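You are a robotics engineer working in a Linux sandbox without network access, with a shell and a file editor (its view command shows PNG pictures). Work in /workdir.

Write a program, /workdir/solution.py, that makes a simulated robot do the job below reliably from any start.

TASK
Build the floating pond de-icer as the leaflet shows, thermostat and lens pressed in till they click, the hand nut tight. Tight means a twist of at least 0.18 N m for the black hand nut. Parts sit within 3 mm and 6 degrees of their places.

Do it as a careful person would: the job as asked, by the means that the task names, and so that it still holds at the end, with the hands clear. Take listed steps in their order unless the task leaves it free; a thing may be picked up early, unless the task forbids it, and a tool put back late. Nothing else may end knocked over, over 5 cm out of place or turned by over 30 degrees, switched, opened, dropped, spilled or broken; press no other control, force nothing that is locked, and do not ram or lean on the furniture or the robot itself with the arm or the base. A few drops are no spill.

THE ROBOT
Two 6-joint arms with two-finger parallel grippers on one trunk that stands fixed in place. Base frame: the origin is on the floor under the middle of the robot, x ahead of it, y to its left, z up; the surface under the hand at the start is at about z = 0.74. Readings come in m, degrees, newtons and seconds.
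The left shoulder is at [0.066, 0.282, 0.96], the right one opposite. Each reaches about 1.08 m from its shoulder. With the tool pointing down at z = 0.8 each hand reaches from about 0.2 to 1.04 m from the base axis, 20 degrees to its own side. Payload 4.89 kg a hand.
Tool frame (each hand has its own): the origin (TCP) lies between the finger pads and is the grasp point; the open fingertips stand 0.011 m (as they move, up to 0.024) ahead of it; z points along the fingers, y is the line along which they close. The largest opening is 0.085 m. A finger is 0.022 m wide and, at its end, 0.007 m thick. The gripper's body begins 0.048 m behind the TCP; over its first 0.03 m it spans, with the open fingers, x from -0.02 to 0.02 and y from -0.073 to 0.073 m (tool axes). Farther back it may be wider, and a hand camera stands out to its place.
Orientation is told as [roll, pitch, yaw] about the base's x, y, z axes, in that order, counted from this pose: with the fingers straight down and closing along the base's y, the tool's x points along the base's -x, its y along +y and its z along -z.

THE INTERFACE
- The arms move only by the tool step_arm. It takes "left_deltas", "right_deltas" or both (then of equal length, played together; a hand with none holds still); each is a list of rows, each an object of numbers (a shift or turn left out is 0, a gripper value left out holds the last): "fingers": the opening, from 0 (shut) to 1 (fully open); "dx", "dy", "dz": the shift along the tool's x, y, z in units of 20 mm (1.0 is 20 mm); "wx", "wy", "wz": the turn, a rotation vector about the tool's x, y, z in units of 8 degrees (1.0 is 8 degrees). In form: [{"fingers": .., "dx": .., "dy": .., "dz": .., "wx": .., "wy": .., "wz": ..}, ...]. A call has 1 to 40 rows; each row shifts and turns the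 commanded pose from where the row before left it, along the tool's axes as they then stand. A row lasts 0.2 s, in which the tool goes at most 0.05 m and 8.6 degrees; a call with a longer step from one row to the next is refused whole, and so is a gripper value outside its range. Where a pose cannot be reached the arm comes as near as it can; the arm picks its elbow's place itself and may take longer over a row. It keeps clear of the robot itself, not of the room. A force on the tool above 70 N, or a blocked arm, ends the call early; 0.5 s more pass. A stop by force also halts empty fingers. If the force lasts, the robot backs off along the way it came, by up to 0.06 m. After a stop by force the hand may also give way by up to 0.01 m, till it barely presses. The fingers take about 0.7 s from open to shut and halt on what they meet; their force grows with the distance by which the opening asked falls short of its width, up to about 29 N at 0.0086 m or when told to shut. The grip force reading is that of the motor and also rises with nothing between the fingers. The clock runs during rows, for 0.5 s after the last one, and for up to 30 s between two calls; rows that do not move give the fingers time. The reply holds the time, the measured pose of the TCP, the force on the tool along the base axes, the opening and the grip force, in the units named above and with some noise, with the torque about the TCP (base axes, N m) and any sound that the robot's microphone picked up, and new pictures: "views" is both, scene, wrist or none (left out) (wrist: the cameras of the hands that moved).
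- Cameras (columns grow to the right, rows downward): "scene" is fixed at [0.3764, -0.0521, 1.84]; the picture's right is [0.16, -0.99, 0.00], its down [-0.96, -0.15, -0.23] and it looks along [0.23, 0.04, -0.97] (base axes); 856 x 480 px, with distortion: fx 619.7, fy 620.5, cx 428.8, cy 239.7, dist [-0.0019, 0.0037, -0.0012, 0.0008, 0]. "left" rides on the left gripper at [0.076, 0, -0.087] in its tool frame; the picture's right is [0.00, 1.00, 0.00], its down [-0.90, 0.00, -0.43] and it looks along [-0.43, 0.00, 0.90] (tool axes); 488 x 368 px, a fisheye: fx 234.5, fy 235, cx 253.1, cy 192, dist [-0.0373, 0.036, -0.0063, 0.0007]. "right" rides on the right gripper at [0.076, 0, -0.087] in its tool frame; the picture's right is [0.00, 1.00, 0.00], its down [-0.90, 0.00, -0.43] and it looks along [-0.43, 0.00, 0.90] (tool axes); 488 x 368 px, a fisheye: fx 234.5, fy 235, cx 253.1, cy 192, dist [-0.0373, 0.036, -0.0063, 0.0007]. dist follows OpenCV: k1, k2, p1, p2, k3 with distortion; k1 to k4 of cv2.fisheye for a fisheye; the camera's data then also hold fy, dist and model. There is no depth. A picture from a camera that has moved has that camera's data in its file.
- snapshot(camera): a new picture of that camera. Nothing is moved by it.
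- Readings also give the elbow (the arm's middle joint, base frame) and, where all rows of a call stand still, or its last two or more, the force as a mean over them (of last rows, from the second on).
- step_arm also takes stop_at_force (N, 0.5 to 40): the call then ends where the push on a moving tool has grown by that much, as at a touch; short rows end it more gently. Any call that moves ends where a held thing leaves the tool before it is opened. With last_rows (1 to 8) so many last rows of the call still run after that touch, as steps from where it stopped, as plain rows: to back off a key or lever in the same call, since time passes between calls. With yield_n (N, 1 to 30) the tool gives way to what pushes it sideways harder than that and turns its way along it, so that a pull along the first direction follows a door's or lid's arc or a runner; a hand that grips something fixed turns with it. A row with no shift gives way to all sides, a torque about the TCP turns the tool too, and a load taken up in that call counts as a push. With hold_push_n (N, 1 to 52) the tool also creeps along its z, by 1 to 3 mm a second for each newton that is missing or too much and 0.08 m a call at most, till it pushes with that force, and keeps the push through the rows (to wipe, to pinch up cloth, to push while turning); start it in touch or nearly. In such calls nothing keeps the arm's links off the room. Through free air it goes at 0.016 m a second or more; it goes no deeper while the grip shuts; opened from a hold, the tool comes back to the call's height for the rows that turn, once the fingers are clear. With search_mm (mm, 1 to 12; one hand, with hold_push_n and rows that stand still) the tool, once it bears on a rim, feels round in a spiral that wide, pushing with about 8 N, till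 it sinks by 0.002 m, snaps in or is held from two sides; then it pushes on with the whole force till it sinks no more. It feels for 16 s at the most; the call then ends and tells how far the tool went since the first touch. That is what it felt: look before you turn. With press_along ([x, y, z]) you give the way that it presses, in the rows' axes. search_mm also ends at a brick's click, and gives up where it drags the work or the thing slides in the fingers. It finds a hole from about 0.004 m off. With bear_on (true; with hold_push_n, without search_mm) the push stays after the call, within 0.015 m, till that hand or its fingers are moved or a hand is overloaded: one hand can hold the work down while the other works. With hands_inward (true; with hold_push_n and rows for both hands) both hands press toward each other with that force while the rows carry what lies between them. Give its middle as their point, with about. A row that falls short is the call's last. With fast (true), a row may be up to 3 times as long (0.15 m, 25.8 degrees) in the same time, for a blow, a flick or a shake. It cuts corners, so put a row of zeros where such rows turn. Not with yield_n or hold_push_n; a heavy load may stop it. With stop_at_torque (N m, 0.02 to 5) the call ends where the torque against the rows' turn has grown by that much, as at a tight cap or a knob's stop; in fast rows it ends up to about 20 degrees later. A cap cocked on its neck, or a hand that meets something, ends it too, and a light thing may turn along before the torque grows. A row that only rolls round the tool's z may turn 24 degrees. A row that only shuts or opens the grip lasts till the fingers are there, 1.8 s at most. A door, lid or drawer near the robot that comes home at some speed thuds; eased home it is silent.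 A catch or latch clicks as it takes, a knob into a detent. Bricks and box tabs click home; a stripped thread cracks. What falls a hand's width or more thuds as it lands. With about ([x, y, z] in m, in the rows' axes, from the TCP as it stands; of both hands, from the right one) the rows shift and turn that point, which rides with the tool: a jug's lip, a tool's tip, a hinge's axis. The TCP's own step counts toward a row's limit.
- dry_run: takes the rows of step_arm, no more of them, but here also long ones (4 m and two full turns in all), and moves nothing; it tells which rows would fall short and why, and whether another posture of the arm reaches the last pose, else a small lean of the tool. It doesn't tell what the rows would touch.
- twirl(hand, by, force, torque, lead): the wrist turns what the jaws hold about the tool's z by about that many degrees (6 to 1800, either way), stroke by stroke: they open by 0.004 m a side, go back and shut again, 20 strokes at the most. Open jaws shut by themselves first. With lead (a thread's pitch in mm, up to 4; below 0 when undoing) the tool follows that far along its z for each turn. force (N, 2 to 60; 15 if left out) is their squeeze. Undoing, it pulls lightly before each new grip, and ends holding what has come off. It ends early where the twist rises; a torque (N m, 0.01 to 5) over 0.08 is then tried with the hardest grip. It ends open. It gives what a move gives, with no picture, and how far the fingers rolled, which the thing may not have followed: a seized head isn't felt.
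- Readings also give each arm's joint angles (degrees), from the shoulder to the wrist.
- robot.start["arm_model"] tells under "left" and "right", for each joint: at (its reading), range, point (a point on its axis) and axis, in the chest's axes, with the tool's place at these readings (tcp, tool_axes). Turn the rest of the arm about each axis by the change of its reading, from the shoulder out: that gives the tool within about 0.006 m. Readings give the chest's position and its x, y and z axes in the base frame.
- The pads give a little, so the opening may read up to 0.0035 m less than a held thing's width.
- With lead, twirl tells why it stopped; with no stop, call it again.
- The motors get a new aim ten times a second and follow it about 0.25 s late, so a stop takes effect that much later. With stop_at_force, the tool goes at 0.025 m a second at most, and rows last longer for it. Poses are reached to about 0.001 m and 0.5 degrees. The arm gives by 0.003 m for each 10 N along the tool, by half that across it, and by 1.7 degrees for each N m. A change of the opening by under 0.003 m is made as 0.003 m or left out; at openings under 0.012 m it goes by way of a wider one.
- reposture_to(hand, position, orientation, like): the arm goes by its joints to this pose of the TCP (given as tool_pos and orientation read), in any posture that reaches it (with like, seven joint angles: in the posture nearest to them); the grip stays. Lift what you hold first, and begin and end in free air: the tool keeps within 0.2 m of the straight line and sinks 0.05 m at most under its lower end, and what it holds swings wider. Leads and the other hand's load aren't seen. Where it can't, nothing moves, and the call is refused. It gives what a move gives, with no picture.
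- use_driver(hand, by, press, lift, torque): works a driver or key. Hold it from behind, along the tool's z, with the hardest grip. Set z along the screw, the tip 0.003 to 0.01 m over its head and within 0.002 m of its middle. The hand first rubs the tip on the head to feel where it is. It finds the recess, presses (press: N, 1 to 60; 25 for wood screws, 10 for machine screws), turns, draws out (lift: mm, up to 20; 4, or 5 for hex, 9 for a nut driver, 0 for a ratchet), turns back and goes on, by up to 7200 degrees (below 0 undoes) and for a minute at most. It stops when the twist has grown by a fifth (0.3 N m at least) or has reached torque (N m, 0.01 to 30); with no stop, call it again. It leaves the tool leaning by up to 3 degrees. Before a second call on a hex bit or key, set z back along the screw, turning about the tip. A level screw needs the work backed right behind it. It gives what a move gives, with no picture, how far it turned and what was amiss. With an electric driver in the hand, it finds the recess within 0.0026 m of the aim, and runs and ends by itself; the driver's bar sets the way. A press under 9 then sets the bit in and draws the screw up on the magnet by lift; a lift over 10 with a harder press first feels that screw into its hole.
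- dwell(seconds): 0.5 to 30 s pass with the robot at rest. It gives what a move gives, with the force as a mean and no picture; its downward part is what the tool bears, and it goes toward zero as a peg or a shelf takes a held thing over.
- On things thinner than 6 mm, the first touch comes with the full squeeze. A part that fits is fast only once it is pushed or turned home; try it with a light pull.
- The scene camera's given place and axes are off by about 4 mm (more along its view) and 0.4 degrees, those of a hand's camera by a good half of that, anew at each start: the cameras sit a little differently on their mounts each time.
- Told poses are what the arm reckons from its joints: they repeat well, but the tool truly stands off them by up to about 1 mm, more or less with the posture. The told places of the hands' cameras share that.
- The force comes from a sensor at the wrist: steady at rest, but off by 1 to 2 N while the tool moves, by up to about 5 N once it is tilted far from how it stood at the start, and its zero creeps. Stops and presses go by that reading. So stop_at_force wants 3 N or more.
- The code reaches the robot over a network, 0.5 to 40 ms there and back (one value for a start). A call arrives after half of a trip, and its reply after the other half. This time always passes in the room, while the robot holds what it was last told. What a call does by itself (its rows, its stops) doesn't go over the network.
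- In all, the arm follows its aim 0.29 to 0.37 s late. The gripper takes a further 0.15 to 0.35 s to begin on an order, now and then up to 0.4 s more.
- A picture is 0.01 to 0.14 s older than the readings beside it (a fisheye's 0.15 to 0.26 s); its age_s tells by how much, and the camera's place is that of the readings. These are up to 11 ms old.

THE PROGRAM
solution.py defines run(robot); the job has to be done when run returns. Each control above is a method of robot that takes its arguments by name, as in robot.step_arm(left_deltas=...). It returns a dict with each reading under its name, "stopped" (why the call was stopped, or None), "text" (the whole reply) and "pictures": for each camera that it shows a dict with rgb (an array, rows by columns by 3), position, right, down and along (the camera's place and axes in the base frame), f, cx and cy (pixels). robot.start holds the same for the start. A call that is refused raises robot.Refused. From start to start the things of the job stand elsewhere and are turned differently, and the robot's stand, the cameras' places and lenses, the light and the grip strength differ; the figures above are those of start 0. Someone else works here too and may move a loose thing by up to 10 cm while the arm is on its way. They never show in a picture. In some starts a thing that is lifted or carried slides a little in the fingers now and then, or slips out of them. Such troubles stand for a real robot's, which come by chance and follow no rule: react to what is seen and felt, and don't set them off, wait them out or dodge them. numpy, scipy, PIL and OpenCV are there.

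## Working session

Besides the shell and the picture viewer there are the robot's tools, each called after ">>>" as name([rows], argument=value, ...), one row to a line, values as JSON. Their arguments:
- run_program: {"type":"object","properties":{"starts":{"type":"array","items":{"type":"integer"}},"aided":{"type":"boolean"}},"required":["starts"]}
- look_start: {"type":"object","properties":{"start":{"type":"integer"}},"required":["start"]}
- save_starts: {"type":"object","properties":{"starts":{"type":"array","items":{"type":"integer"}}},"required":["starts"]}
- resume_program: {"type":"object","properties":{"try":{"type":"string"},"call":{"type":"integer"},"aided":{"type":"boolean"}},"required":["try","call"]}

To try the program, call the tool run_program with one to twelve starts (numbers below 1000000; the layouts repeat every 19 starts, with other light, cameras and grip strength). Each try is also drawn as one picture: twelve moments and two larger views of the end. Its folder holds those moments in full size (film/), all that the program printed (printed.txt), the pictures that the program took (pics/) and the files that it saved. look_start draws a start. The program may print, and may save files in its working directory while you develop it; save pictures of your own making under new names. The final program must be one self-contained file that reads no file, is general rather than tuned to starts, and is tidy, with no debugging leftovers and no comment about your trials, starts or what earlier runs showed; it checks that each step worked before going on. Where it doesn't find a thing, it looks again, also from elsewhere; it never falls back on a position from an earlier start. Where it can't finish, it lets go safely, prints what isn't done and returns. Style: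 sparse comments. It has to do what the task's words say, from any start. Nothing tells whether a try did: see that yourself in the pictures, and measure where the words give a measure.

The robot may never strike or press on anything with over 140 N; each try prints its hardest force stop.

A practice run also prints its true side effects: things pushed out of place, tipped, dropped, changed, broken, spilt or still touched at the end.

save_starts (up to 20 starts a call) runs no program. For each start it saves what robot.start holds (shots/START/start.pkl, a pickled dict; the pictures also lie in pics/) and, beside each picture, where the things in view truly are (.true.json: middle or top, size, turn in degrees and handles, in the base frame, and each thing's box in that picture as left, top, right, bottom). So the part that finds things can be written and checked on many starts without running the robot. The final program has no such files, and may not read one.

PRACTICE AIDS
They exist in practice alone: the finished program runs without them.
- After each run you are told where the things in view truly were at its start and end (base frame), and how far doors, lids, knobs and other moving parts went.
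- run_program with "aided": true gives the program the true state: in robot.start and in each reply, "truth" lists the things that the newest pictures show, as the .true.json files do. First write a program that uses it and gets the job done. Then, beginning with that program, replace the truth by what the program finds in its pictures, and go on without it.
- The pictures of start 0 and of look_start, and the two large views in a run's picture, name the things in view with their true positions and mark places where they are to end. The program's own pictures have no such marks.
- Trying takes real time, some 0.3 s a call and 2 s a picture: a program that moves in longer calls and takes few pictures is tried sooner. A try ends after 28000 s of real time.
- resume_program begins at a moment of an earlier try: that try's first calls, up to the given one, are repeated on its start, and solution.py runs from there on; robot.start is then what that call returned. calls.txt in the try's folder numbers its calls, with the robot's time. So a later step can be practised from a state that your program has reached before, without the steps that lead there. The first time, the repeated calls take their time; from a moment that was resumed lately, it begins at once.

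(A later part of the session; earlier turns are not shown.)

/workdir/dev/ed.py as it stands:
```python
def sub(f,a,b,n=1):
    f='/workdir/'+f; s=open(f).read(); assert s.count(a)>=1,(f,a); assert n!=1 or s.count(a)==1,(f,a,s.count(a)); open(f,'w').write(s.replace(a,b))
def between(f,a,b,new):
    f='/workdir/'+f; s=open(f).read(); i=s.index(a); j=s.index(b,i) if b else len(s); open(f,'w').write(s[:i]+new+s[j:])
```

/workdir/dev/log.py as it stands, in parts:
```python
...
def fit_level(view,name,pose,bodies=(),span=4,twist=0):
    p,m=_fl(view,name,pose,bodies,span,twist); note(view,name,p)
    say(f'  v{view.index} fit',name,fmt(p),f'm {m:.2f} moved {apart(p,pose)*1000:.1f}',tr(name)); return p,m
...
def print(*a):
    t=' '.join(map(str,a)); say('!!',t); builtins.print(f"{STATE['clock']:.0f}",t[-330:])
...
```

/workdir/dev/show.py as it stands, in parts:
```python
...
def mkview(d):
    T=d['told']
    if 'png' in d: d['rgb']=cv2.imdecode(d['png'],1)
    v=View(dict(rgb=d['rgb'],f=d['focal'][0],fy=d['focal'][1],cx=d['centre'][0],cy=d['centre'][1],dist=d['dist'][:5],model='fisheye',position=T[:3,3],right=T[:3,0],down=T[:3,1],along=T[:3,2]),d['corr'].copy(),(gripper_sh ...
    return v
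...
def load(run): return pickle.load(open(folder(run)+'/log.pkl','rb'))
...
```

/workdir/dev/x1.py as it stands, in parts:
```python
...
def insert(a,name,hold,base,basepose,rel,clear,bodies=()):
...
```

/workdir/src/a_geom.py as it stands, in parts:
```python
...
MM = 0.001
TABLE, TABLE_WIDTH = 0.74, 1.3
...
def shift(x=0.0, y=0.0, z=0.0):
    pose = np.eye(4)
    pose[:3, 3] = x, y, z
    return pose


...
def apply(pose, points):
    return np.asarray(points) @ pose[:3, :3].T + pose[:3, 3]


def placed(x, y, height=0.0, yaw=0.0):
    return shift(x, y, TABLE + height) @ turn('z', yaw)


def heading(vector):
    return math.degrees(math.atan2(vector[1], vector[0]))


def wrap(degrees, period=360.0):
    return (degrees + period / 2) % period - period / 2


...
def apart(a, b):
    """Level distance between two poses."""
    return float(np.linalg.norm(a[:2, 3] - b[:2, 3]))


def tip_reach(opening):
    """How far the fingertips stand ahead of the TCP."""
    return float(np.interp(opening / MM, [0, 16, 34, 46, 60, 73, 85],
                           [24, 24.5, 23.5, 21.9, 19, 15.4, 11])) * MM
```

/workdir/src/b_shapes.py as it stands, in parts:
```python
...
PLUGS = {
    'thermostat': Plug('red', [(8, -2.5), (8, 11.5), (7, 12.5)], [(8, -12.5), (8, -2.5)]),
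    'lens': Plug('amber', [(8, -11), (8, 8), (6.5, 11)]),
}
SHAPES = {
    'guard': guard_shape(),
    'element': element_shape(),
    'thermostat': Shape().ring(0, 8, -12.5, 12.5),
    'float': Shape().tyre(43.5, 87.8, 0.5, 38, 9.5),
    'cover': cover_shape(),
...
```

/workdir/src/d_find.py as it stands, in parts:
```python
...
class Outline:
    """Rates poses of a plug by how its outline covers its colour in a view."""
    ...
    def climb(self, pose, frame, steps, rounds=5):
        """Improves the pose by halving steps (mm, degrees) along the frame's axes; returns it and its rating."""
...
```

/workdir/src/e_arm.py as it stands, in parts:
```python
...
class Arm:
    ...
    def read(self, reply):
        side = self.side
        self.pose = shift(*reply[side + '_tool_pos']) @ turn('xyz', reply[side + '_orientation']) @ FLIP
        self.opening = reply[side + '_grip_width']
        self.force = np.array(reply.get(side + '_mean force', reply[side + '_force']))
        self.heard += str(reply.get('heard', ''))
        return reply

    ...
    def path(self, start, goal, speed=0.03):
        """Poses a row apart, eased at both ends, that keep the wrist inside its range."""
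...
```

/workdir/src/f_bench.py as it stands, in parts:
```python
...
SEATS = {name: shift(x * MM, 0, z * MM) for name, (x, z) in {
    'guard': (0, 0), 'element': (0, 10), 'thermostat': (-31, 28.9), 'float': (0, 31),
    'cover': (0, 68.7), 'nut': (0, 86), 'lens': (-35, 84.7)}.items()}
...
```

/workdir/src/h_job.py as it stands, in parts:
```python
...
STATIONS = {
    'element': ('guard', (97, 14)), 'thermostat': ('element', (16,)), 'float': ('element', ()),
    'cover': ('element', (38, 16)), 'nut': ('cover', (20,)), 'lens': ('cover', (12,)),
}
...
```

View /workdir/runs/017_start53/film.png

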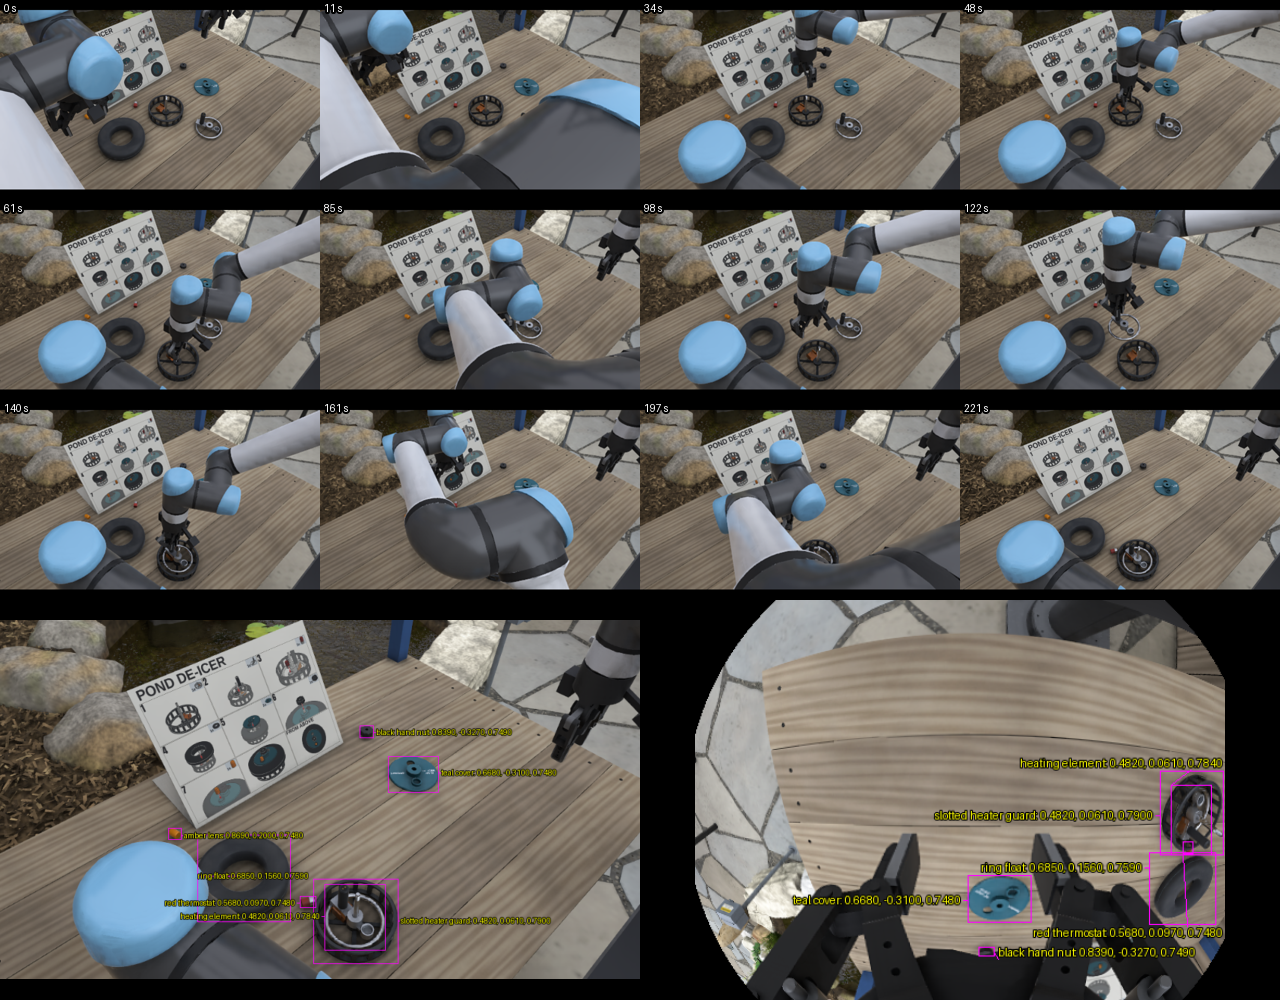

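```bash
cd /workdir && grep -n 'mount.*thermostat' -A42 runs/017_start58/trace.txt | tail -24 | cut -c1-190; tail -62 runs/017_start58/trace.txt | cut -c1-170; cat dev/t_hold.py; grep -B22 -A3 'cover has slipped' runs/017_start52/trace.txt | cut -c1-170
```

```text
66-  220.4   v34 study thermostat (498.7,-250.2,8.0) yaw -46.5 tilt 90.0 doubt -131.8  | true (496,-250,8) yaw -135 tilt 90
67-  224.7   picked (509.5,-261.9,44.7) yaw -46.5 tilt 55.2 w 0.0155
68-  224.7 put #105 right (497.7,-248.9,12.5) yaw -45.0 tilt 0.0
69-  233.7    >> #107 right {'stop_at_force': 3.5} r19 ok [] z 30.5 F [0.7, 0.7, 0.6] Tz -0.07 w 0.0155
70-  236.9 glance #109 thermostat
71-  241.7   v35 plug thermostat (499.2,-249.3,12.5) yaw 0.0 tilt 0.0 q 0.96 lead 254.1  | true (497,-249,12) yaw -125 tilt 0
72-  244.7   v36 plug thermostat (499.1,-248.6,12.5) yaw 0.0 tilt 0.0 q 0.98 lead 318.2  | true (497,-249,12) yaw -125 tilt 0
73-  244.7 pick #113 right thermostat 
74-  248.7   v37 study thermostat (500.6,-249.3,12.5) yaw 0.0 tilt 0.0 doubt -241.7  | true (497,-249,12) yaw -125 tilt 0
75-  252.8   v38 study thermostat (500.7,-249.1,12.5) yaw 0.0 tilt 0.0 doubt -231.3  | true (497,-249,12) yaw -125 tilt 0
76-  257.1   picked (500.4,-249.6,58.2) yaw 0.0 tilt 0.1 w 0.0158
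77-  257.1 bring #121 right
78-  260.9   v39 hold thermostat [-0.0, 1.0, 0.0, -0.0, -0.0, -0.0] (567.2,-11.6,46.9) yaw -1.6 tilt 0.1  | true (564,-13,47) yaw -126 tilt 0
79-  260.9 line_up #123 right element
80-  265.2   v40 hold thermostat [0.1, 0.6, 0.0, -0.0, -0.0, -0.0] (577.9,135.8,131.0) yaw -1.6 tilt 0.1  | true (575,134,131) yaw -126 tilt 0
81-  265.2   v40 fit element (609.4,134.3,10.0) yaw -0.9 tilt 0.0 m 0.74 moved 0.3  | true (608,134,44) yaw -2 tilt 0
82-  266.6   v41 hold thermostat [-0.2, -0.3, 0.0, 0.0, 0.0, 0.0] (578.4,134.8,130.8) yaw -1.1 tilt 0.1  | true (576,133,131) yaw -126 tilt 0
83-  266.6   v41 fit element (609.1,134.2,10.0) yaw -1.4 tilt 0.0 m 0.81 moved 0.3  | true (608,134,44) yaw -2 tilt 0
84-  276.5   lowered gap 16.8
85-  276.5   v42 hold thermostat [-0.0, 0.1, -0.0, 0.0, 0.0, 0.0] (578.3,135.1,45.7) yaw -1.1 tilt 0.1  | true (575,134,46) yaw -126 tilt 0
86-  276.5   v42 fit element (609.9,135.5,10.0) yaw 1.0 tilt 0.0 m 0.72 moved 1.6  | true (608,134,44) yaw -2 tilt 0
87-  282.5    >> #132 right {'stop_at_force': 4.5} r21 ok [] z 55.6 F [-0.1, -0.5, 1.5] Tz 0.02 w 0.0158
88-  282.5   lowered gap 0.9
89-  282.5 release #132 right
  722.7 glance #330 lens
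  728.3   v82 plug lens (478.9,249.2,11.0) yaw 0.0 tilt 0.0 q 0.99 lead 1.4  | true (479,250,11) yaw -170 tilt 0
  732.8   v83 plug lens (478.5,248.6,11.0) yaw 0.0 tilt 0.0 q 0.99 lead 5.5  | true (479,250,11) yaw -170 tilt 0
  732.8 pick #334 left lens 
  737.5   v84 study lens (479.1,249.6,11.0) yaw 0.0 tilt 0.0 doubt -4.4  | true (479,250,11) yaw -170 tilt 0
  741.6   v85 study lens (479.1,249.6,11.0) yaw 0.0 tilt 0.0 doubt -7.0  | true (479,250,11) yaw -170 tilt 0
  746.0   picked (478.7,250.1,56.0) yaw 0.1 tilt 0.1 w 0.0155
  746.0 bring #342 left
  747.9   v86 hold lens [-0.5, -0.2, 0.0, 0.0, 0.0, -0.0] (474.7,235.9,46.3) yaw -7.6 tilt 0.1  | true (475,236,46) yaw -177 tilt 0
  747.9 line_up #344 left cover
  752.4   v87 hold lens [-0.0, -0.6, 0.0, 0.0, 0.0, -0.0] (572.9,138.1,131.4) yaw -7.6 tilt 0.1  | true (573,139,131) yaw -177 tilt 0
  752.4   v87 fit cover (606.5,133.3,68.7) yaw -6.5 tilt 0.0 m 0.76 moved 1.5  | true (606,133,77) yaw -7 tilt 0
  753.7   v88 hold lens [0.3, -0.0, -0.0, 0.0, 0.0, -0.0] (571.6,137.6,131.2) yaw -6.6 tilt 0.1  | true (572,138,131) yaw -176 tilt 0
  753.7   v88 fit cover (606.2,133.4,68.7) yaw -6.6 tilt 0.0 m 0.70 moved 0.3  | true (606,133,77) yaw -7 tilt 0
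  759.2   lowered gap 13.1
  759.2   v89 hold lens [1.5, 0.5, -0.0, 0.0, -0.0, -0.0] (570.5,138.0,97.8) yaw -6.6 tilt 0.1  | true (572,138,95) yaw -177 tilt 0
  759.2   v89 fit cover (606.2,133.5,68.7) yaw -7.9 tilt 0.0 m 0.55 moved 0.1  | true (606,133,77) yaw -7 tilt 0
  762.8    >> #353 left {'stop_at_force': 4.5} r9 ok [] z 118.0 F [-0.6, -0.1, 1.2] Tz 0.04 w 0.0155
  764.0   v90 hold lens [-0.1, -0.4, 0.0, -0.0, 0.0, 0.0] (571.6,138.0,97.5) yaw -8.1 tilt 0.4  | true (573,138,95) yaw -179 tilt 0
  764.0   v90 fit cover (606.1,133.6,68.7) yaw -6.2 tilt 0.0 m 0.58 moved 0.2  | true (606,133,77) yaw -7 tilt 0
  767.4    >> #357 left {'stop_at_force': 4.5} r8 ok [] z 118.0 F [-0.6, 0.4, 1.5] Tz 0.02 w 0.0155
  768.6   v91 hold lens [-0.4, 0.3, -0.0, -0.0, -0.0, 0.0] (571.6,136.7,97.3) yaw -6.6 tilt 0.2  | true (573,137,95) yaw -177 tilt 0
  768.6   v91 fit cover (606.2,133.7,68.7) yaw -4.2 tilt 0.0 m 0.59 moved 0.0  | true (606,133,77) yaw -7 tilt 0
  771.8    >> #361 left {'stop_at_force': 4.5} r7 ok [] z 118.8 F [-0.3, 0.5, 0.3] Tz 0.01 w 0.0155
  773.0   v92 hold lens [0.6, -0.2, 0.0, 0.0, 0.0, 0.0] (571.7,135.8,98.1) yaw -4.4 tilt 0.2  | true (573,136,96) yaw -175 tilt 0
  773.0   v92 fit cover (606.0,133.5,68.7) yaw -6.9 tilt 0.0 m 0.65 moved 0.2  | true (606,133,77) yaw -7 tilt 0
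  776.5    >> #365 left {'stop_at_force': 4.5} r8 ok [] z 118.0 F [-1.3, 0.5, 1.2] Tz 0.03 w 0.0155
  777.7   v93 hold lens [-0.6, 0.3, 0.0, -0.0, -0.0, -0.0] (571.8,138.6,97.3) yaw -7.1 tilt 0.2  | true (573,138,95) yaw -178 tilt 0
  777.7   v93 fit cover (606.2,133.8,68.7) yaw -6.9 tilt 0.0 m 0.60 moved 0.4  | true (606,133,77) yaw -7 tilt 0
  781.2    >> #369 left {'stop_at_force': 4.5} r8 ok [] z 116.7 F [0.0, 0.7, 1.0] Tz 0.01 w 0.0155
  782.4   v94 hold lens [0.6, -0.7, -0.0, -0.0, -0.0, -0.0] (570.6,137.6,96.5) yaw -7.1 tilt 0.2  | true (572,138,94) yaw -178 tilt 0
  782.4   v94 fit cover (606.5,133.1,68.7) yaw -6.7 tilt 0.0 m 0.50 moved 0.8  | true (607,133,77) yaw -7 tilt 0
  785.5    >> #373 left {'stop_at_force': 4.5} r6 ok [] z 118.5 F [-0.8, 0.6, 0.5] Tz 0.0 w 0.0155
  786.7   v95 hold lens [-0.5, 0.2, 0.0, -0.0, 0.0, -0.0] (572.3,136.5,98.0) yaw -6.6 tilt 0.4  | true (573,137,96) yaw -177 tilt 0
  786.7   v95 fit cover (606.3,133.7,68.7) yaw -6.1 tilt 0.0 m 0.65 moved 0.6  | true (607,133,77) yaw -7 tilt 0
  790.0    >> #377 left {'stop_at_force': 4.5} r7 ok [] z 118.7 F [-0.4, 0.6, 1.5] Tz 0.01 w 0.0155
  791.2   v96 hold lens [-0.1, -0.1, -0.0, -0.0, -0.0, 0.0] (573.1,136.8,98.3) yaw -6.1 tilt 0.2  | true (574,137,96) yaw -177 tilt 0
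  791.2   v96 fit cover (606.5,133.1,68.7) yaw -6.6 tilt 0.0 m 0.59 moved 0.5  | true (607,133,77) yaw -7 tilt 0
  794.6    >> #381 left {'stop_at_force': 4.5} r8 ok [] z 119.3 F [-0.4, 0.3, 1.1] Tz 0.02 w 0.0155
  795.8   v97 hold lens [0.3, 0.1, -0.0, 0.0, -0.0, -0.0] (573.1,138.2,98.4) yaw -6.8 tilt 0.0  | true (574,139,96) yaw -177 tilt 0
  795.8   v97 fit cover (606.0,133.5,68.7) yaw -7.4 tilt 0.0 m 0.62 moved 0.6  | true (607,133,77) yaw -7 tilt 0
  799.2    >> #385 left {'stop_at_force': 4.5} r8 ok [] z 119.0 F [-0.1, 0.5, 0.9] Tz 0.03 w 0.0155
  800.4   v98 hold lens [-0.1, -0.2, 0.0, -0.0, 0.0, -0.0] (571.9,140.0,98.3) yaw -7.3 tilt 0.0  | true (573,140,96) yaw -178 tilt 0
  800.4   v98 fit cover (606.0,133.5,68.7) yaw -6.1 tilt 0.0 m 0.57 moved 0.0  | true (607,133,77) yaw -7 tilt 0
  803.8    >> #389 left {'stop_at_force': 4.5} r8 ok [] z 117.8 F [0.1, -0.7, 0.9] Tz 0.01 w 0.0155
  805.0   v99 hold lens [0.1, 0.4, 0.0, 0.0, 0.0, 0.0] (570.0,138.8,97.3) yaw -6.3 tilt 0.0  | true (571,139,95) yaw -177 tilt 0
  805.0   v99 fit cover (606.8,132.7,68.7) yaw -9.3 tilt 0.0 m 0.44 moved 1.1  | true (607,133,77) yaw -7 tilt 0
  808.5    >> #393 left {'stop_at_force': 4.5} r8 ok [] z 117.2 F [-0.6, -0.7, 0.9] Tz 0.01 w 0.0155
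  809.7   v100 hold lens [-0.1, -0.1, 0.0, -0.0, 0.0, 0.0] (570.0,138.5,97.0) yaw -9.3 tilt 0.0  | true (571,139,95) yaw -180 tilt 0
  809.7   v100 fit cover (606.4,133.4,68.7) yaw -8.0 tilt 0.0 m 0.51 moved 0.8  | true (607,133,77) yaw -7 tilt 0
  813.7    >> #397 left {'stop_at_force': 4.5} r11 ok [] z 113.4 F [-0.8, 0.6, 1.0] Tz 0.03 w 0.0155
  813.7   lowered gap 3.9
  815.7    >> #398 left {'stop_at_force': 10} r7 ok [] z 113.3 F [-0.8, 0.4, 1.6] Tz 0.03 w 0.0155
  818.0    >> #399 left {'stop_at_force': 15} r9 ok [] z 113.3 F [-0.4, 0.3, 1.5] Tz 0.03 w 0.0155
  818.0 release #399 left
  821.6 click #401 lens
  821.6 find_work #401 left cover
  824.8   v101 fit cover (605.6,133.2,68.7) yaw -5.9 tilt 0.0 m 0.71 moved 0.8  | true (606,133,77) yaw -7 tilt 0
  832.6    >> #406 left {'stop_at_force': 5} r16 ok [] z 121.0 F [-1.5, 0.6, 1.6] Tz 0.04 w 0.0
  835.3    >> #407 left {'stop_at_force': 18} r11 ok [] z 121.0 F [-1.2, 1.1, 2.7] Tz 0.02 w 0.0
  838.9    >> #408 left {'stop_at_force': 28} r15 ok ['heard: snap'] z 119.8 F [-0.4, 0.1, 4.2] Tz 0.03 w 0.0
  841.1 recover #409
import sys,collections; sys.path.insert(0,'/workdir/dev')
from show import *
from tune import RUNS
RISE=dict(element=34.3,float=19,cover=8.4,nut=9.3,thermostat=0,lens=0,guard=50)
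G=collections.defaultdict(list)
for run in RUNS:
    for i,l in enumerate(load(run)):
        d=l[1]; n=d['load']
        if not n or n not in d['truth']: continue
        v=mkview(d); p=d['riders'][0]@d['hold']; t=d['truth'][n]; dz=(t['centre'][2]-p[2,3])*1000-RISE[n]
        F=d['riders'][0]@shift(z=tip_reach(d['opening'])-6*MM)
        if n in PLUGS:
            o=Outline(v,n,p); q,r=o.climb(p,F,[1,.5,0,0,0,0]); m=r/o.full; q2,r=o.climb(q,F,[1,.5,2,0,4,0]); m2=r/o.full
        else:
            free=n!='float'
            q,_=search([v],SHAPES[n],poses_round(p,F,x=(3,1),y=(free,1))); q,m=refine([v],SHAPES[n],q,F,[2,free,0,0,0,3*free])
            q2,m2=refine([v],SHAPES[n],q,F,[3,1,5,2,3,3*free],reaches=(5,4,3,2,1.5))
        s=lambda q:step_of(inv(F)@q@inv(p)@F)*np.array([1000]*3+[57.3]*3)
        row=np.r_[m,s(q)[:2],m2,s(q2)[:5],(q2[2,3]-p[2,3])*1000]
        if abs(dz)>1.8: print('SLID',run,i,n,'dz %.1f tilt %d'%(dz,t['tilt']),np.round(row,2).tolist())
        else: G[n].append(row)
np.set_printoptions(precision=2,suppress=True,linewidth=200)
print('m x y | m2 x y z rx ry | dz')
for n,r in G.items():
    r=np.array(r); print(n,len(r)); print(' mean',r.mean(0)); print(' min ',r.min(0)); print(' max ',r.max(0))
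  459.0 bring #210 left
  461.8   v67 hold float [-0.1, -0.0, -0.0, 0.0, 0.0, -0.0] (688.1,259.4,34.7) yaw -15.1 tilt 0.2  | true (687,261,54) yaw -66 tilt 0
  461.8 line_up #212 left element
  467.0   v68 hold float [1.3, 0.0, -0.0, 0.0, -0.0, 0.0] (597.4,-9.1,130.2) yaw -15.1 tilt 0.2  | true (598,-8,149) yaw -66 tilt 0
  467.0   v68 fit element (524.2,103.0,10.0) yaw -0.1 tilt 0.0 m 0.72 moved 0.1  | true (525,103,44) yaw 0 tilt 0
  470.2   v69 hold float [0.1, 0.0, 0.0, -0.0, -0.0, 0.0] (524.0,103.1,130.2) yaw -15.1 tilt 0.3  | true (525,104,149) yaw -66 tilt 0
  480.1    >> #218 left {'stop_at_force': 4.5} r40 ok [] z 65.6 F [-0.2, 0.3, 0.0] Tz 0.01 w 0.0452
  480.1   lowered gap 0.2
  480.1 release #218 left
  484.4 centre_float #220
  484.4 find_work #220 left element
  487.3   v70 fit element (524.4,103.1,10.0) yaw 0.4 tilt 0.0 m 0.60 moved 0.3  | true (525,103,44) yaw 0 tilt 0
  487.3   v70 fit float (525.2,104.0,31.0) yaw 0.4 tilt 0.0 m 0.80 moved 1.2  | true (526,104,50) yaw -65 tilt 0
  487.3 mount #222 cover
  487.3 find_work #222 left element
  489.6   v71 fit element (524.5,103.2,10.0) yaw 0.3 tilt 0.0 m 0.56 moved 0.1  | true (525,103,44) yaw 0 tilt 0
  489.6 glance #224 cover
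  499.9   v72 fit cover (801.5,-83.2,0.0) yaw 4.9 tilt 0.0 m 0.83 moved 0.9  | true (802,-84,8) yaw 5 tilt 0
  499.9 pick #227 right cover 
  503.4   v73 fit cover (802.1,-83.5,0.0) yaw 5.2 tilt 0.0 m 0.85 moved 0.6  | true (802,-84,8) yaw 5 tilt 0
  507.6   v74 fit cover (802.0,-83.4,0.0) yaw 5.3 tilt 0.0 m 0.71 moved 0.2  | true (802,-84,8) yaw 5 tilt 0
  512.3    >> #235 right {} r5 the held thing left the tool; the commanded pose is now the measured one [] z 50.2 F [0.0, -0.1, -0.4] Tz -0.01 w 0.0
  512.3 !! Trying again: the cover has slipped out of the fingers.
  512.3 recover #235
  515.6 mount #236 cover
  515.6 find_work #236 left element
```

```bash
cd /workdir && cat dev/tune.py; cat > /tmp/t1.py <<'EOF'
import sys; sys.path.insert(0,'/workdir/dev')
from show import *
for run,i in (('17:56',61),('17:58',48),('17:52',34)):
    d=load(run)[i][1]; n=d['load']; v=mkview(d); p=d['riders'][0]@d['hold']; print(run,n,np.round(p[:3,3]*1000,1),d['truth'].get(n))
EOF
python3 /tmp/t1.py; python3 dev/ov.py 400 17:56/61/raw 17:58/48/raw 17:58/88,89,91,99,101,42
```

```text
import sys; sys.path.insert(0,'/workdir/dev')
from show import *
def views_of(name,runs):
    out=[]
    for run in runs:
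        L=load(run)
        for i,l in enumerate(L):
            d=l[1]; t=d['truth'].get(name)
            if l[2] and l[2][-1][0]==name and not d['load'] and t and t['tilt']==0 and t['foot_top_z'][0]<0.742:
                out.append((f'{run}/{i}',mkview(d),l[2][-1][1],t))
    return out
RUNS=[f'14:{s}' for s in range(40,48)]+[f'15:{s}' for s in (48,49,50,51,52,53,54,55,56,65)]
def rate(V,shape,twist=0):
    M=[];E=[];R=[]
    for tag,v,p,t in V:
        q,m=refine([v],shape,p,shift(*p[:3,3]),[3,3,0,0,0,4*twist],(),reaches=(2.5,2,1.5))
        M.append(m); E.append(np.linalg.norm(q[:2,3]-t['centre'][:2])*1000)
    return np.mean(M),np.min(M),np.mean(E),np.max(E)
def descend(V,make,x,steps,twist=0,rounds=3):
    x=np.array(x,float); f=lambda x:rate(V,make(*x),twist); best=f(x); print(x,np.round(best,3))
    for r in range(rounds):
        for k in range(len(x)):
            for s in (1,-1):
                while True:
                    y=x.copy(); y[k]+=s*steps[k]/(1+(r>0)); b=f(y)
                    if b[0]>best[0]+1e-3: x,best=y,b
                    else: break
        print(x,np.round(best,3),flush=True)
if __name__=='__main__':
    V=views_of('float',RUNS); print(len(V))
    descend(V,lambda *x:Shape().tyre(*x),[43,88,0,38,10.5],[.6,.6,1,1,1])
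17:56 nut [ 457.3 -170.   775. ] {'name': 'black hand nut', 'centre': [0.458, -0.17, 0.777], 'size': [0.034, 0.034, 0.019], 'yaw': 155.0, 'tilt': 1, 'foot_top_z': [0.767, 0.787]}
17:58 float [788.1 188.5 773.8] {'name': 'ring float', 'centre': [0.788, 0.189, 0.782], 'size': [0.176, 0.176, 0.038], 'yaw': -76.0, 'tilt': 7, 'foot_top_z': [0.749, 0.816]}
17:52 element [521.2 102.5 761.6] {'name': 'heating element', 'centre': [0.52, 0.102, 0.794], 'size': [0.111, 0.111, 0.071], 'yaw': -91.0, 'tilt': 4, 'foot_top_z': [0.755, 0.833]}
```

View /workdir/pics/a.png

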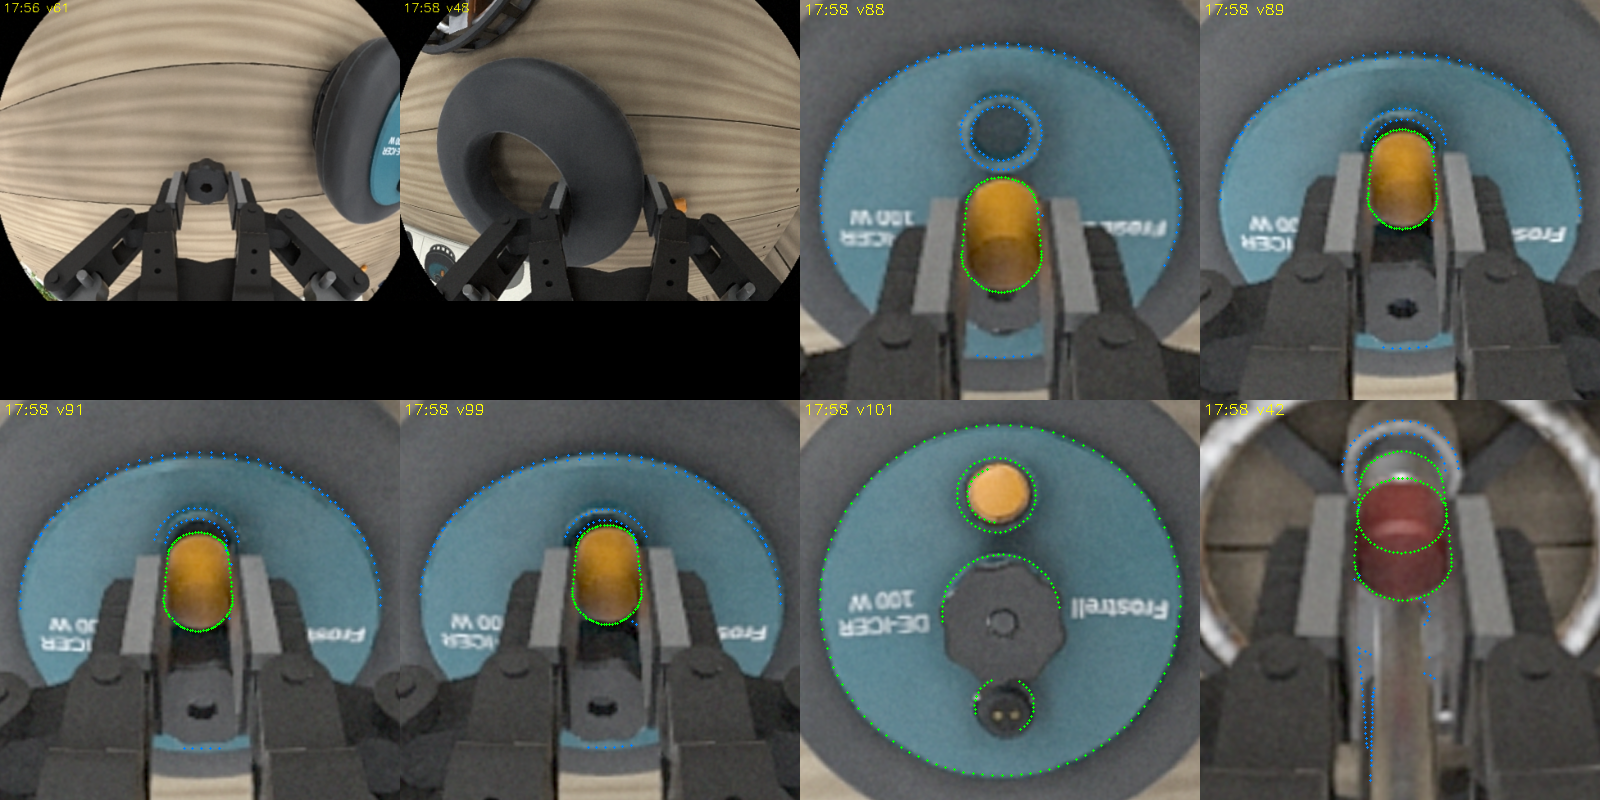

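```bash
cd /workdir && cat > dev/t_rel.py <<'EOF'
import sys,collections; sys.path.insert(0,'/workdir/dev')
from show import *
from tune import RUNS
RUNS=RUNS+['17:52','17:56','17:58']+sys.argv[1:]
G=collections.defaultdict(list)
for run in RUNS:
    L=load(run); first={}
    for i,l in enumerate(L):
        d=l[1]; n=d['load']
        if n not in PLUGS: first={}; continue
        part=STATIONS[n][0]
        if n not in d['truth'] or part not in d['truth']: continue
        th=dict(d['things']); 
        v=mkview(d); F=d['riders'][0]@shift(z=tip_reach(d['opening'])-6*MM)
        first.setdefault('hold',d['hold']); p=d['riders'][0]@first['hold']
        if apart(p,th[part])>.05: continue
        high=p[2,3]-TABLE>SEATS[n][2,3]+.025
        o=Outline(v,n,p); qx,_=o.climb(p,F,[1,.5,0,0,0,0]); qz,r=o.climb(p,F,[0,.5,1.5,0,0,0])
        bodies=[(SHAPES[m],q) for m,q in d['things'] if m!=part]+[(SHAPES[n],p)]
        if high: first['work']=fit_level(v,part,th[part],bodies,4,5)[0]
        if 'work' not in first: continue
        W={'hi':first['work']}
        if not high:
            if first.get('done'): continue
            first['done']=1
            W['tw']=fit_level(v,part,first['work'],bodies,2,2.5)[0]; W['no']=fit_level(v,part,first['work'],bodies,2,0)[0]
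        t=d['truth'][part]; T=placed(*t['centre'][:2],0,t['yaw']+90); sx=SEATS[n][0,3]
        # final truth: the seated plug tells where the socket is
        e=[x[1]['truth'][n]['centre'] for x in L[i:i+6] if n in x[1]['truth'] and not x[1]['load']]
        true=np.array(d['truth'][n]['centre'][:2])-apply(T,(sx,0,0))[:2]
        for a,q in (('x',qx),('z',qz)):
            for b,w in W.items(): G[n,high,a,b].append((q[:2,3]-apply(w,(sx,0,0))[:2]-true)*1000)
        G[n,high,'dz',''].append([(qz[2,3]-d['truth'][n]['centre'][2])*1000,r/o.full])
np.set_printoptions(precision=2,suppress=True)
for k in sorted(G): g=np.array(G[k]); print(k,len(g),'mean',g.mean(0),'sd',g.std(0),'min',g.min(0),'max',g.max(0))
EOF
python3 dev/t_rel.py
```

```text
('lens', np.False_, 'dz', '') 19 mean [-0.18  0.97] sd [0.53 0.01] min [-1.5   0.95] max [0.93 0.99]
('lens', np.False_, 'x', 'hi') 19 mean [1.73 1.9 ] sd [4.57 8.22] min [-1.68 -1.34] max [20.83 36.68]
('lens', np.False_, 'x', 'no') 19 mean [1.7  1.78] sd [4.63 8.35] min [-1.73 -1.39] max [21.06 37.12]
('lens', np.False_, 'x', 'tw') 19 mean [1.71 1.85] sd [4.6  8.58] min [-1.81 -2.31] max [20.94 37.93]
('lens', np.False_, 'z', 'hi') 19 mean [1.73 1.97] sd [4.46 8.14] min [-1.24 -1.29] max [20.37 36.38]
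('lens', np.False_, 'z', 'no') 19 mean [1.7  1.84] sd [4.5  8.27] min [-0.43 -1.34] max [20.6  36.82]
('lens', np.False_, 'z', 'tw') 19 mean [1.71 1.91] sd [4.48 8.5 ] min [-0.49 -2.27] max [20.49 37.63]
('lens', np.True_, 'dz', '') 22 mean [-0.01  0.94] sd [0.47 0.01] min [-1.16  0.9 ] max [0.76 0.96]
('lens', np.True_, 'x', 'hi') 22 mean [1.92 1.51] sd [4.21 7.65] min [-0.48 -1.35] max [21.   36.43]
('lens', np.True_, 'z', 'hi') 22 mean [1.3  1.63] sd [4.22 7.61] min [-1.14 -1.13] max [20.25 36.35]
('thermostat', np.False_, 'dz', '') 21 mean [-0.86  0.96] sd [0.56 0.01] min [-1.76  0.95] max [0.02 0.98]
('thermostat', np.False_, 'x', 'hi') 21 mean [1.37 0.65] sd [0.52 0.42] min [ 0.13 -0.25] max [2.31 1.47]
('thermostat', np.False_, 'x', 'no') 21 mean [0.77 0.68] sd [1.16 0.47] min [-1.49 -0.06] max [2.23 2.09]
('thermostat', np.False_, 'x', 'tw') 21 mean [0.69 0.57] sd [1.2  0.62] min [-2.   -1.23] max [2.35 1.91]
('thermostat', np.False_, 'z', 'hi') 21 mean [1.73 0.65] sd [0.61 0.48] min [ 0.63 -0.34] max [3.25 1.59]
('thermostat', np.False_, 'z', 'no') 21 mean [1.13 0.67] sd [1.14 0.52] min [-1.24  0.1 ] max [2.67 2.4 ]
('thermostat', np.False_, 'z', 'tw') 21 mean [1.05 0.57] sd [1.17 0.6 ] min [-1.5  -1.06] max [2.66 1.78]
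('thermostat', np.True_, 'dz', '') 24 mean [-0.41  0.98] sd [0.56 0.01] min [-1.87  0.96] max [0.2  0.99]
('thermostat', np.True_, 'x', 'hi') 24 mean [1.41 0.66] sd [0.52 0.61] min [ 0.49 -0.56] max [2.62 2.  ]
('thermostat', np.True_, 'z', 'hi') 24 mean [1.65 0.66] sd [0.59 0.58] min [ 0.56 -0.42] max [3.05 1.99]
```

```bash
cd /workdir && python3 - <<'EOF'
exec(open('dev/ed.py').read())
sub('dev/t_rel.py',"        G[n,high,'dz','']","        R=d['riders'][0][:2,:2].T\n        if high: G[n,high,'abs','plug']+=[R@(qx[:2,3]-d['truth'][n]['centre'][:2])*1000]; G[n,high,'abs','work']+=[R@(W['hi'][:2,3]-t['centre'][:2])*1000]; G[n,high,'abs','yaw']+=[[wrap(heading(W['hi'][:3,0])-t['yaw']-90),0]]\n        G[n,high,'dz','']")
sub('dev/t_rel.py',"        t=d['truth'][part];","        if run=='15:48' and n=='lens': continue\n        t=d['truth'][part];")
EOF
python3 dev/t_rel.py | grep -v "'dz'"; grep -h -B3 'release' runs/017_*/trace.txt | grep lowered | awk '{printf "%s ",$4}'
```

```text
('lens', np.False_, 'x', 'hi') 18 mean [ 0.67 -0.03] sd [0.84 0.66] min [-1.68 -1.34] max [2.03 1.51]
('lens', np.False_, 'x', 'no') 18 mean [ 0.63 -0.18] sd [0.79 0.64] min [-1.73 -1.39] max [1.72 0.93]
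('lens', np.False_, 'x', 'tw') 18 mean [ 0.64 -0.16] sd [0.82 1.16] min [-1.81 -2.31] max [1.76 2.3 ]
('lens', np.False_, 'z', 'hi') 18 mean [0.69 0.05] sd [0.81 0.69] min [-1.24 -1.29] max [2.03 1.86]
('lens', np.False_, 'z', 'no') 18 mean [ 0.65 -0.1 ] sd [0.67 0.65] min [-0.43 -1.34] max [1.69 1.27]
('lens', np.False_, 'z', 'tw') 18 mean [ 0.66 -0.07] sd [0.7  1.17] min [-0.49 -2.27] max [1.65 2.49]
('lens', np.True_, 'abs', 'plug') 21 mean [-0.71 -0.13] sd [0.66 0.97] min [-1.94 -2.17] max [0.28 1.57]
('lens', np.True_, 'abs', 'work') 21 mean [ 0.3  -0.12] sd [0.78 0.66] min [-1.06 -1.17] max [1.9  1.19]
('lens', np.True_, 'abs', 'yaw') 21 mean [-0.16  0.  ] sd [0.42 0.  ] min [-1.01  0.  ] max [0.71 0.  ]
('lens', np.True_, 'x', 'hi') 21 mean [ 1.01 -0.15] sd [0.67 0.65] min [-0.48 -1.35] max [2.38 1.27]
('lens', np.True_, 'z', 'hi') 21 mean [ 0.4  -0.03] sd [0.86 0.67] min [-1.14 -1.13] max [1.65 1.09]
('thermostat', np.False_, 'x', 'hi') 21 mean [1.37 0.65] sd [0.52 0.42] min [ 0.13 -0.25] max [2.31 1.47]
('thermostat', np.False_, 'x', 'no') 21 mean [0.77 0.68] sd [1.16 0.47] min [-1.49 -0.06] max [2.23 2.09]
('thermostat', np.False_, 'x', 'tw') 21 mean [0.69 0.57] sd [1.2  0.62] min [-2.   -1.23] max [2.35 1.91]
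('thermostat', np.False_, 'z', 'hi') 21 mean [1.73 0.65] sd [0.61 0.48] min [ 0.63 -0.34] max [3.25 1.59]
('thermostat', np.False_, 'z', 'no') 21 mean [1.13 0.67] sd [1.14 0.52] min [-1.24  0.1 ] max [2.67 2.4 ]
('thermostat', np.False_, 'z', 'tw') 21 mean [1.05 0.57] sd [1.17 0.6 ] min [-1.5  -1.06] max [2.66 1.78]
('thermostat', np.True_, 'abs', 'plug') 24 mean [-1.31  0.41] sd [0.81 0.82] min [-3.19 -1.04] max [0.13 1.81]
('thermostat', np.True_, 'abs', 'work') 24 mean [ 0.09 -0.17] sd [0.65 0.61] min [-1.36 -1.62] max [1.2  0.93]
('thermostat', np.True_, 'abs', 'yaw') 24 mean [0.18 0.  ] sd [0.38 0.  ] min [-0.33  0.  ] max [1.16 0.  ]
('thermostat', np.True_, 'x', 'hi') 24 mean [1.41 0.66] sd [0.52 0.61] min [ 0.49 -0.56] max [2.62 2.  ]
('thermostat', np.True_, 'z', 'hi') 24 mean [1.65 0.66] sd [0.59 0.58] min [ 0.56 -0.42] max [3.05 1.99]
0.1 1.2 0.2 0.3 7.1 1.7 0.4 0.2 7.6 0.0 0.6 7.5 1.6 0.1 0.9 2.4 0.4 7.4 3.9 
```

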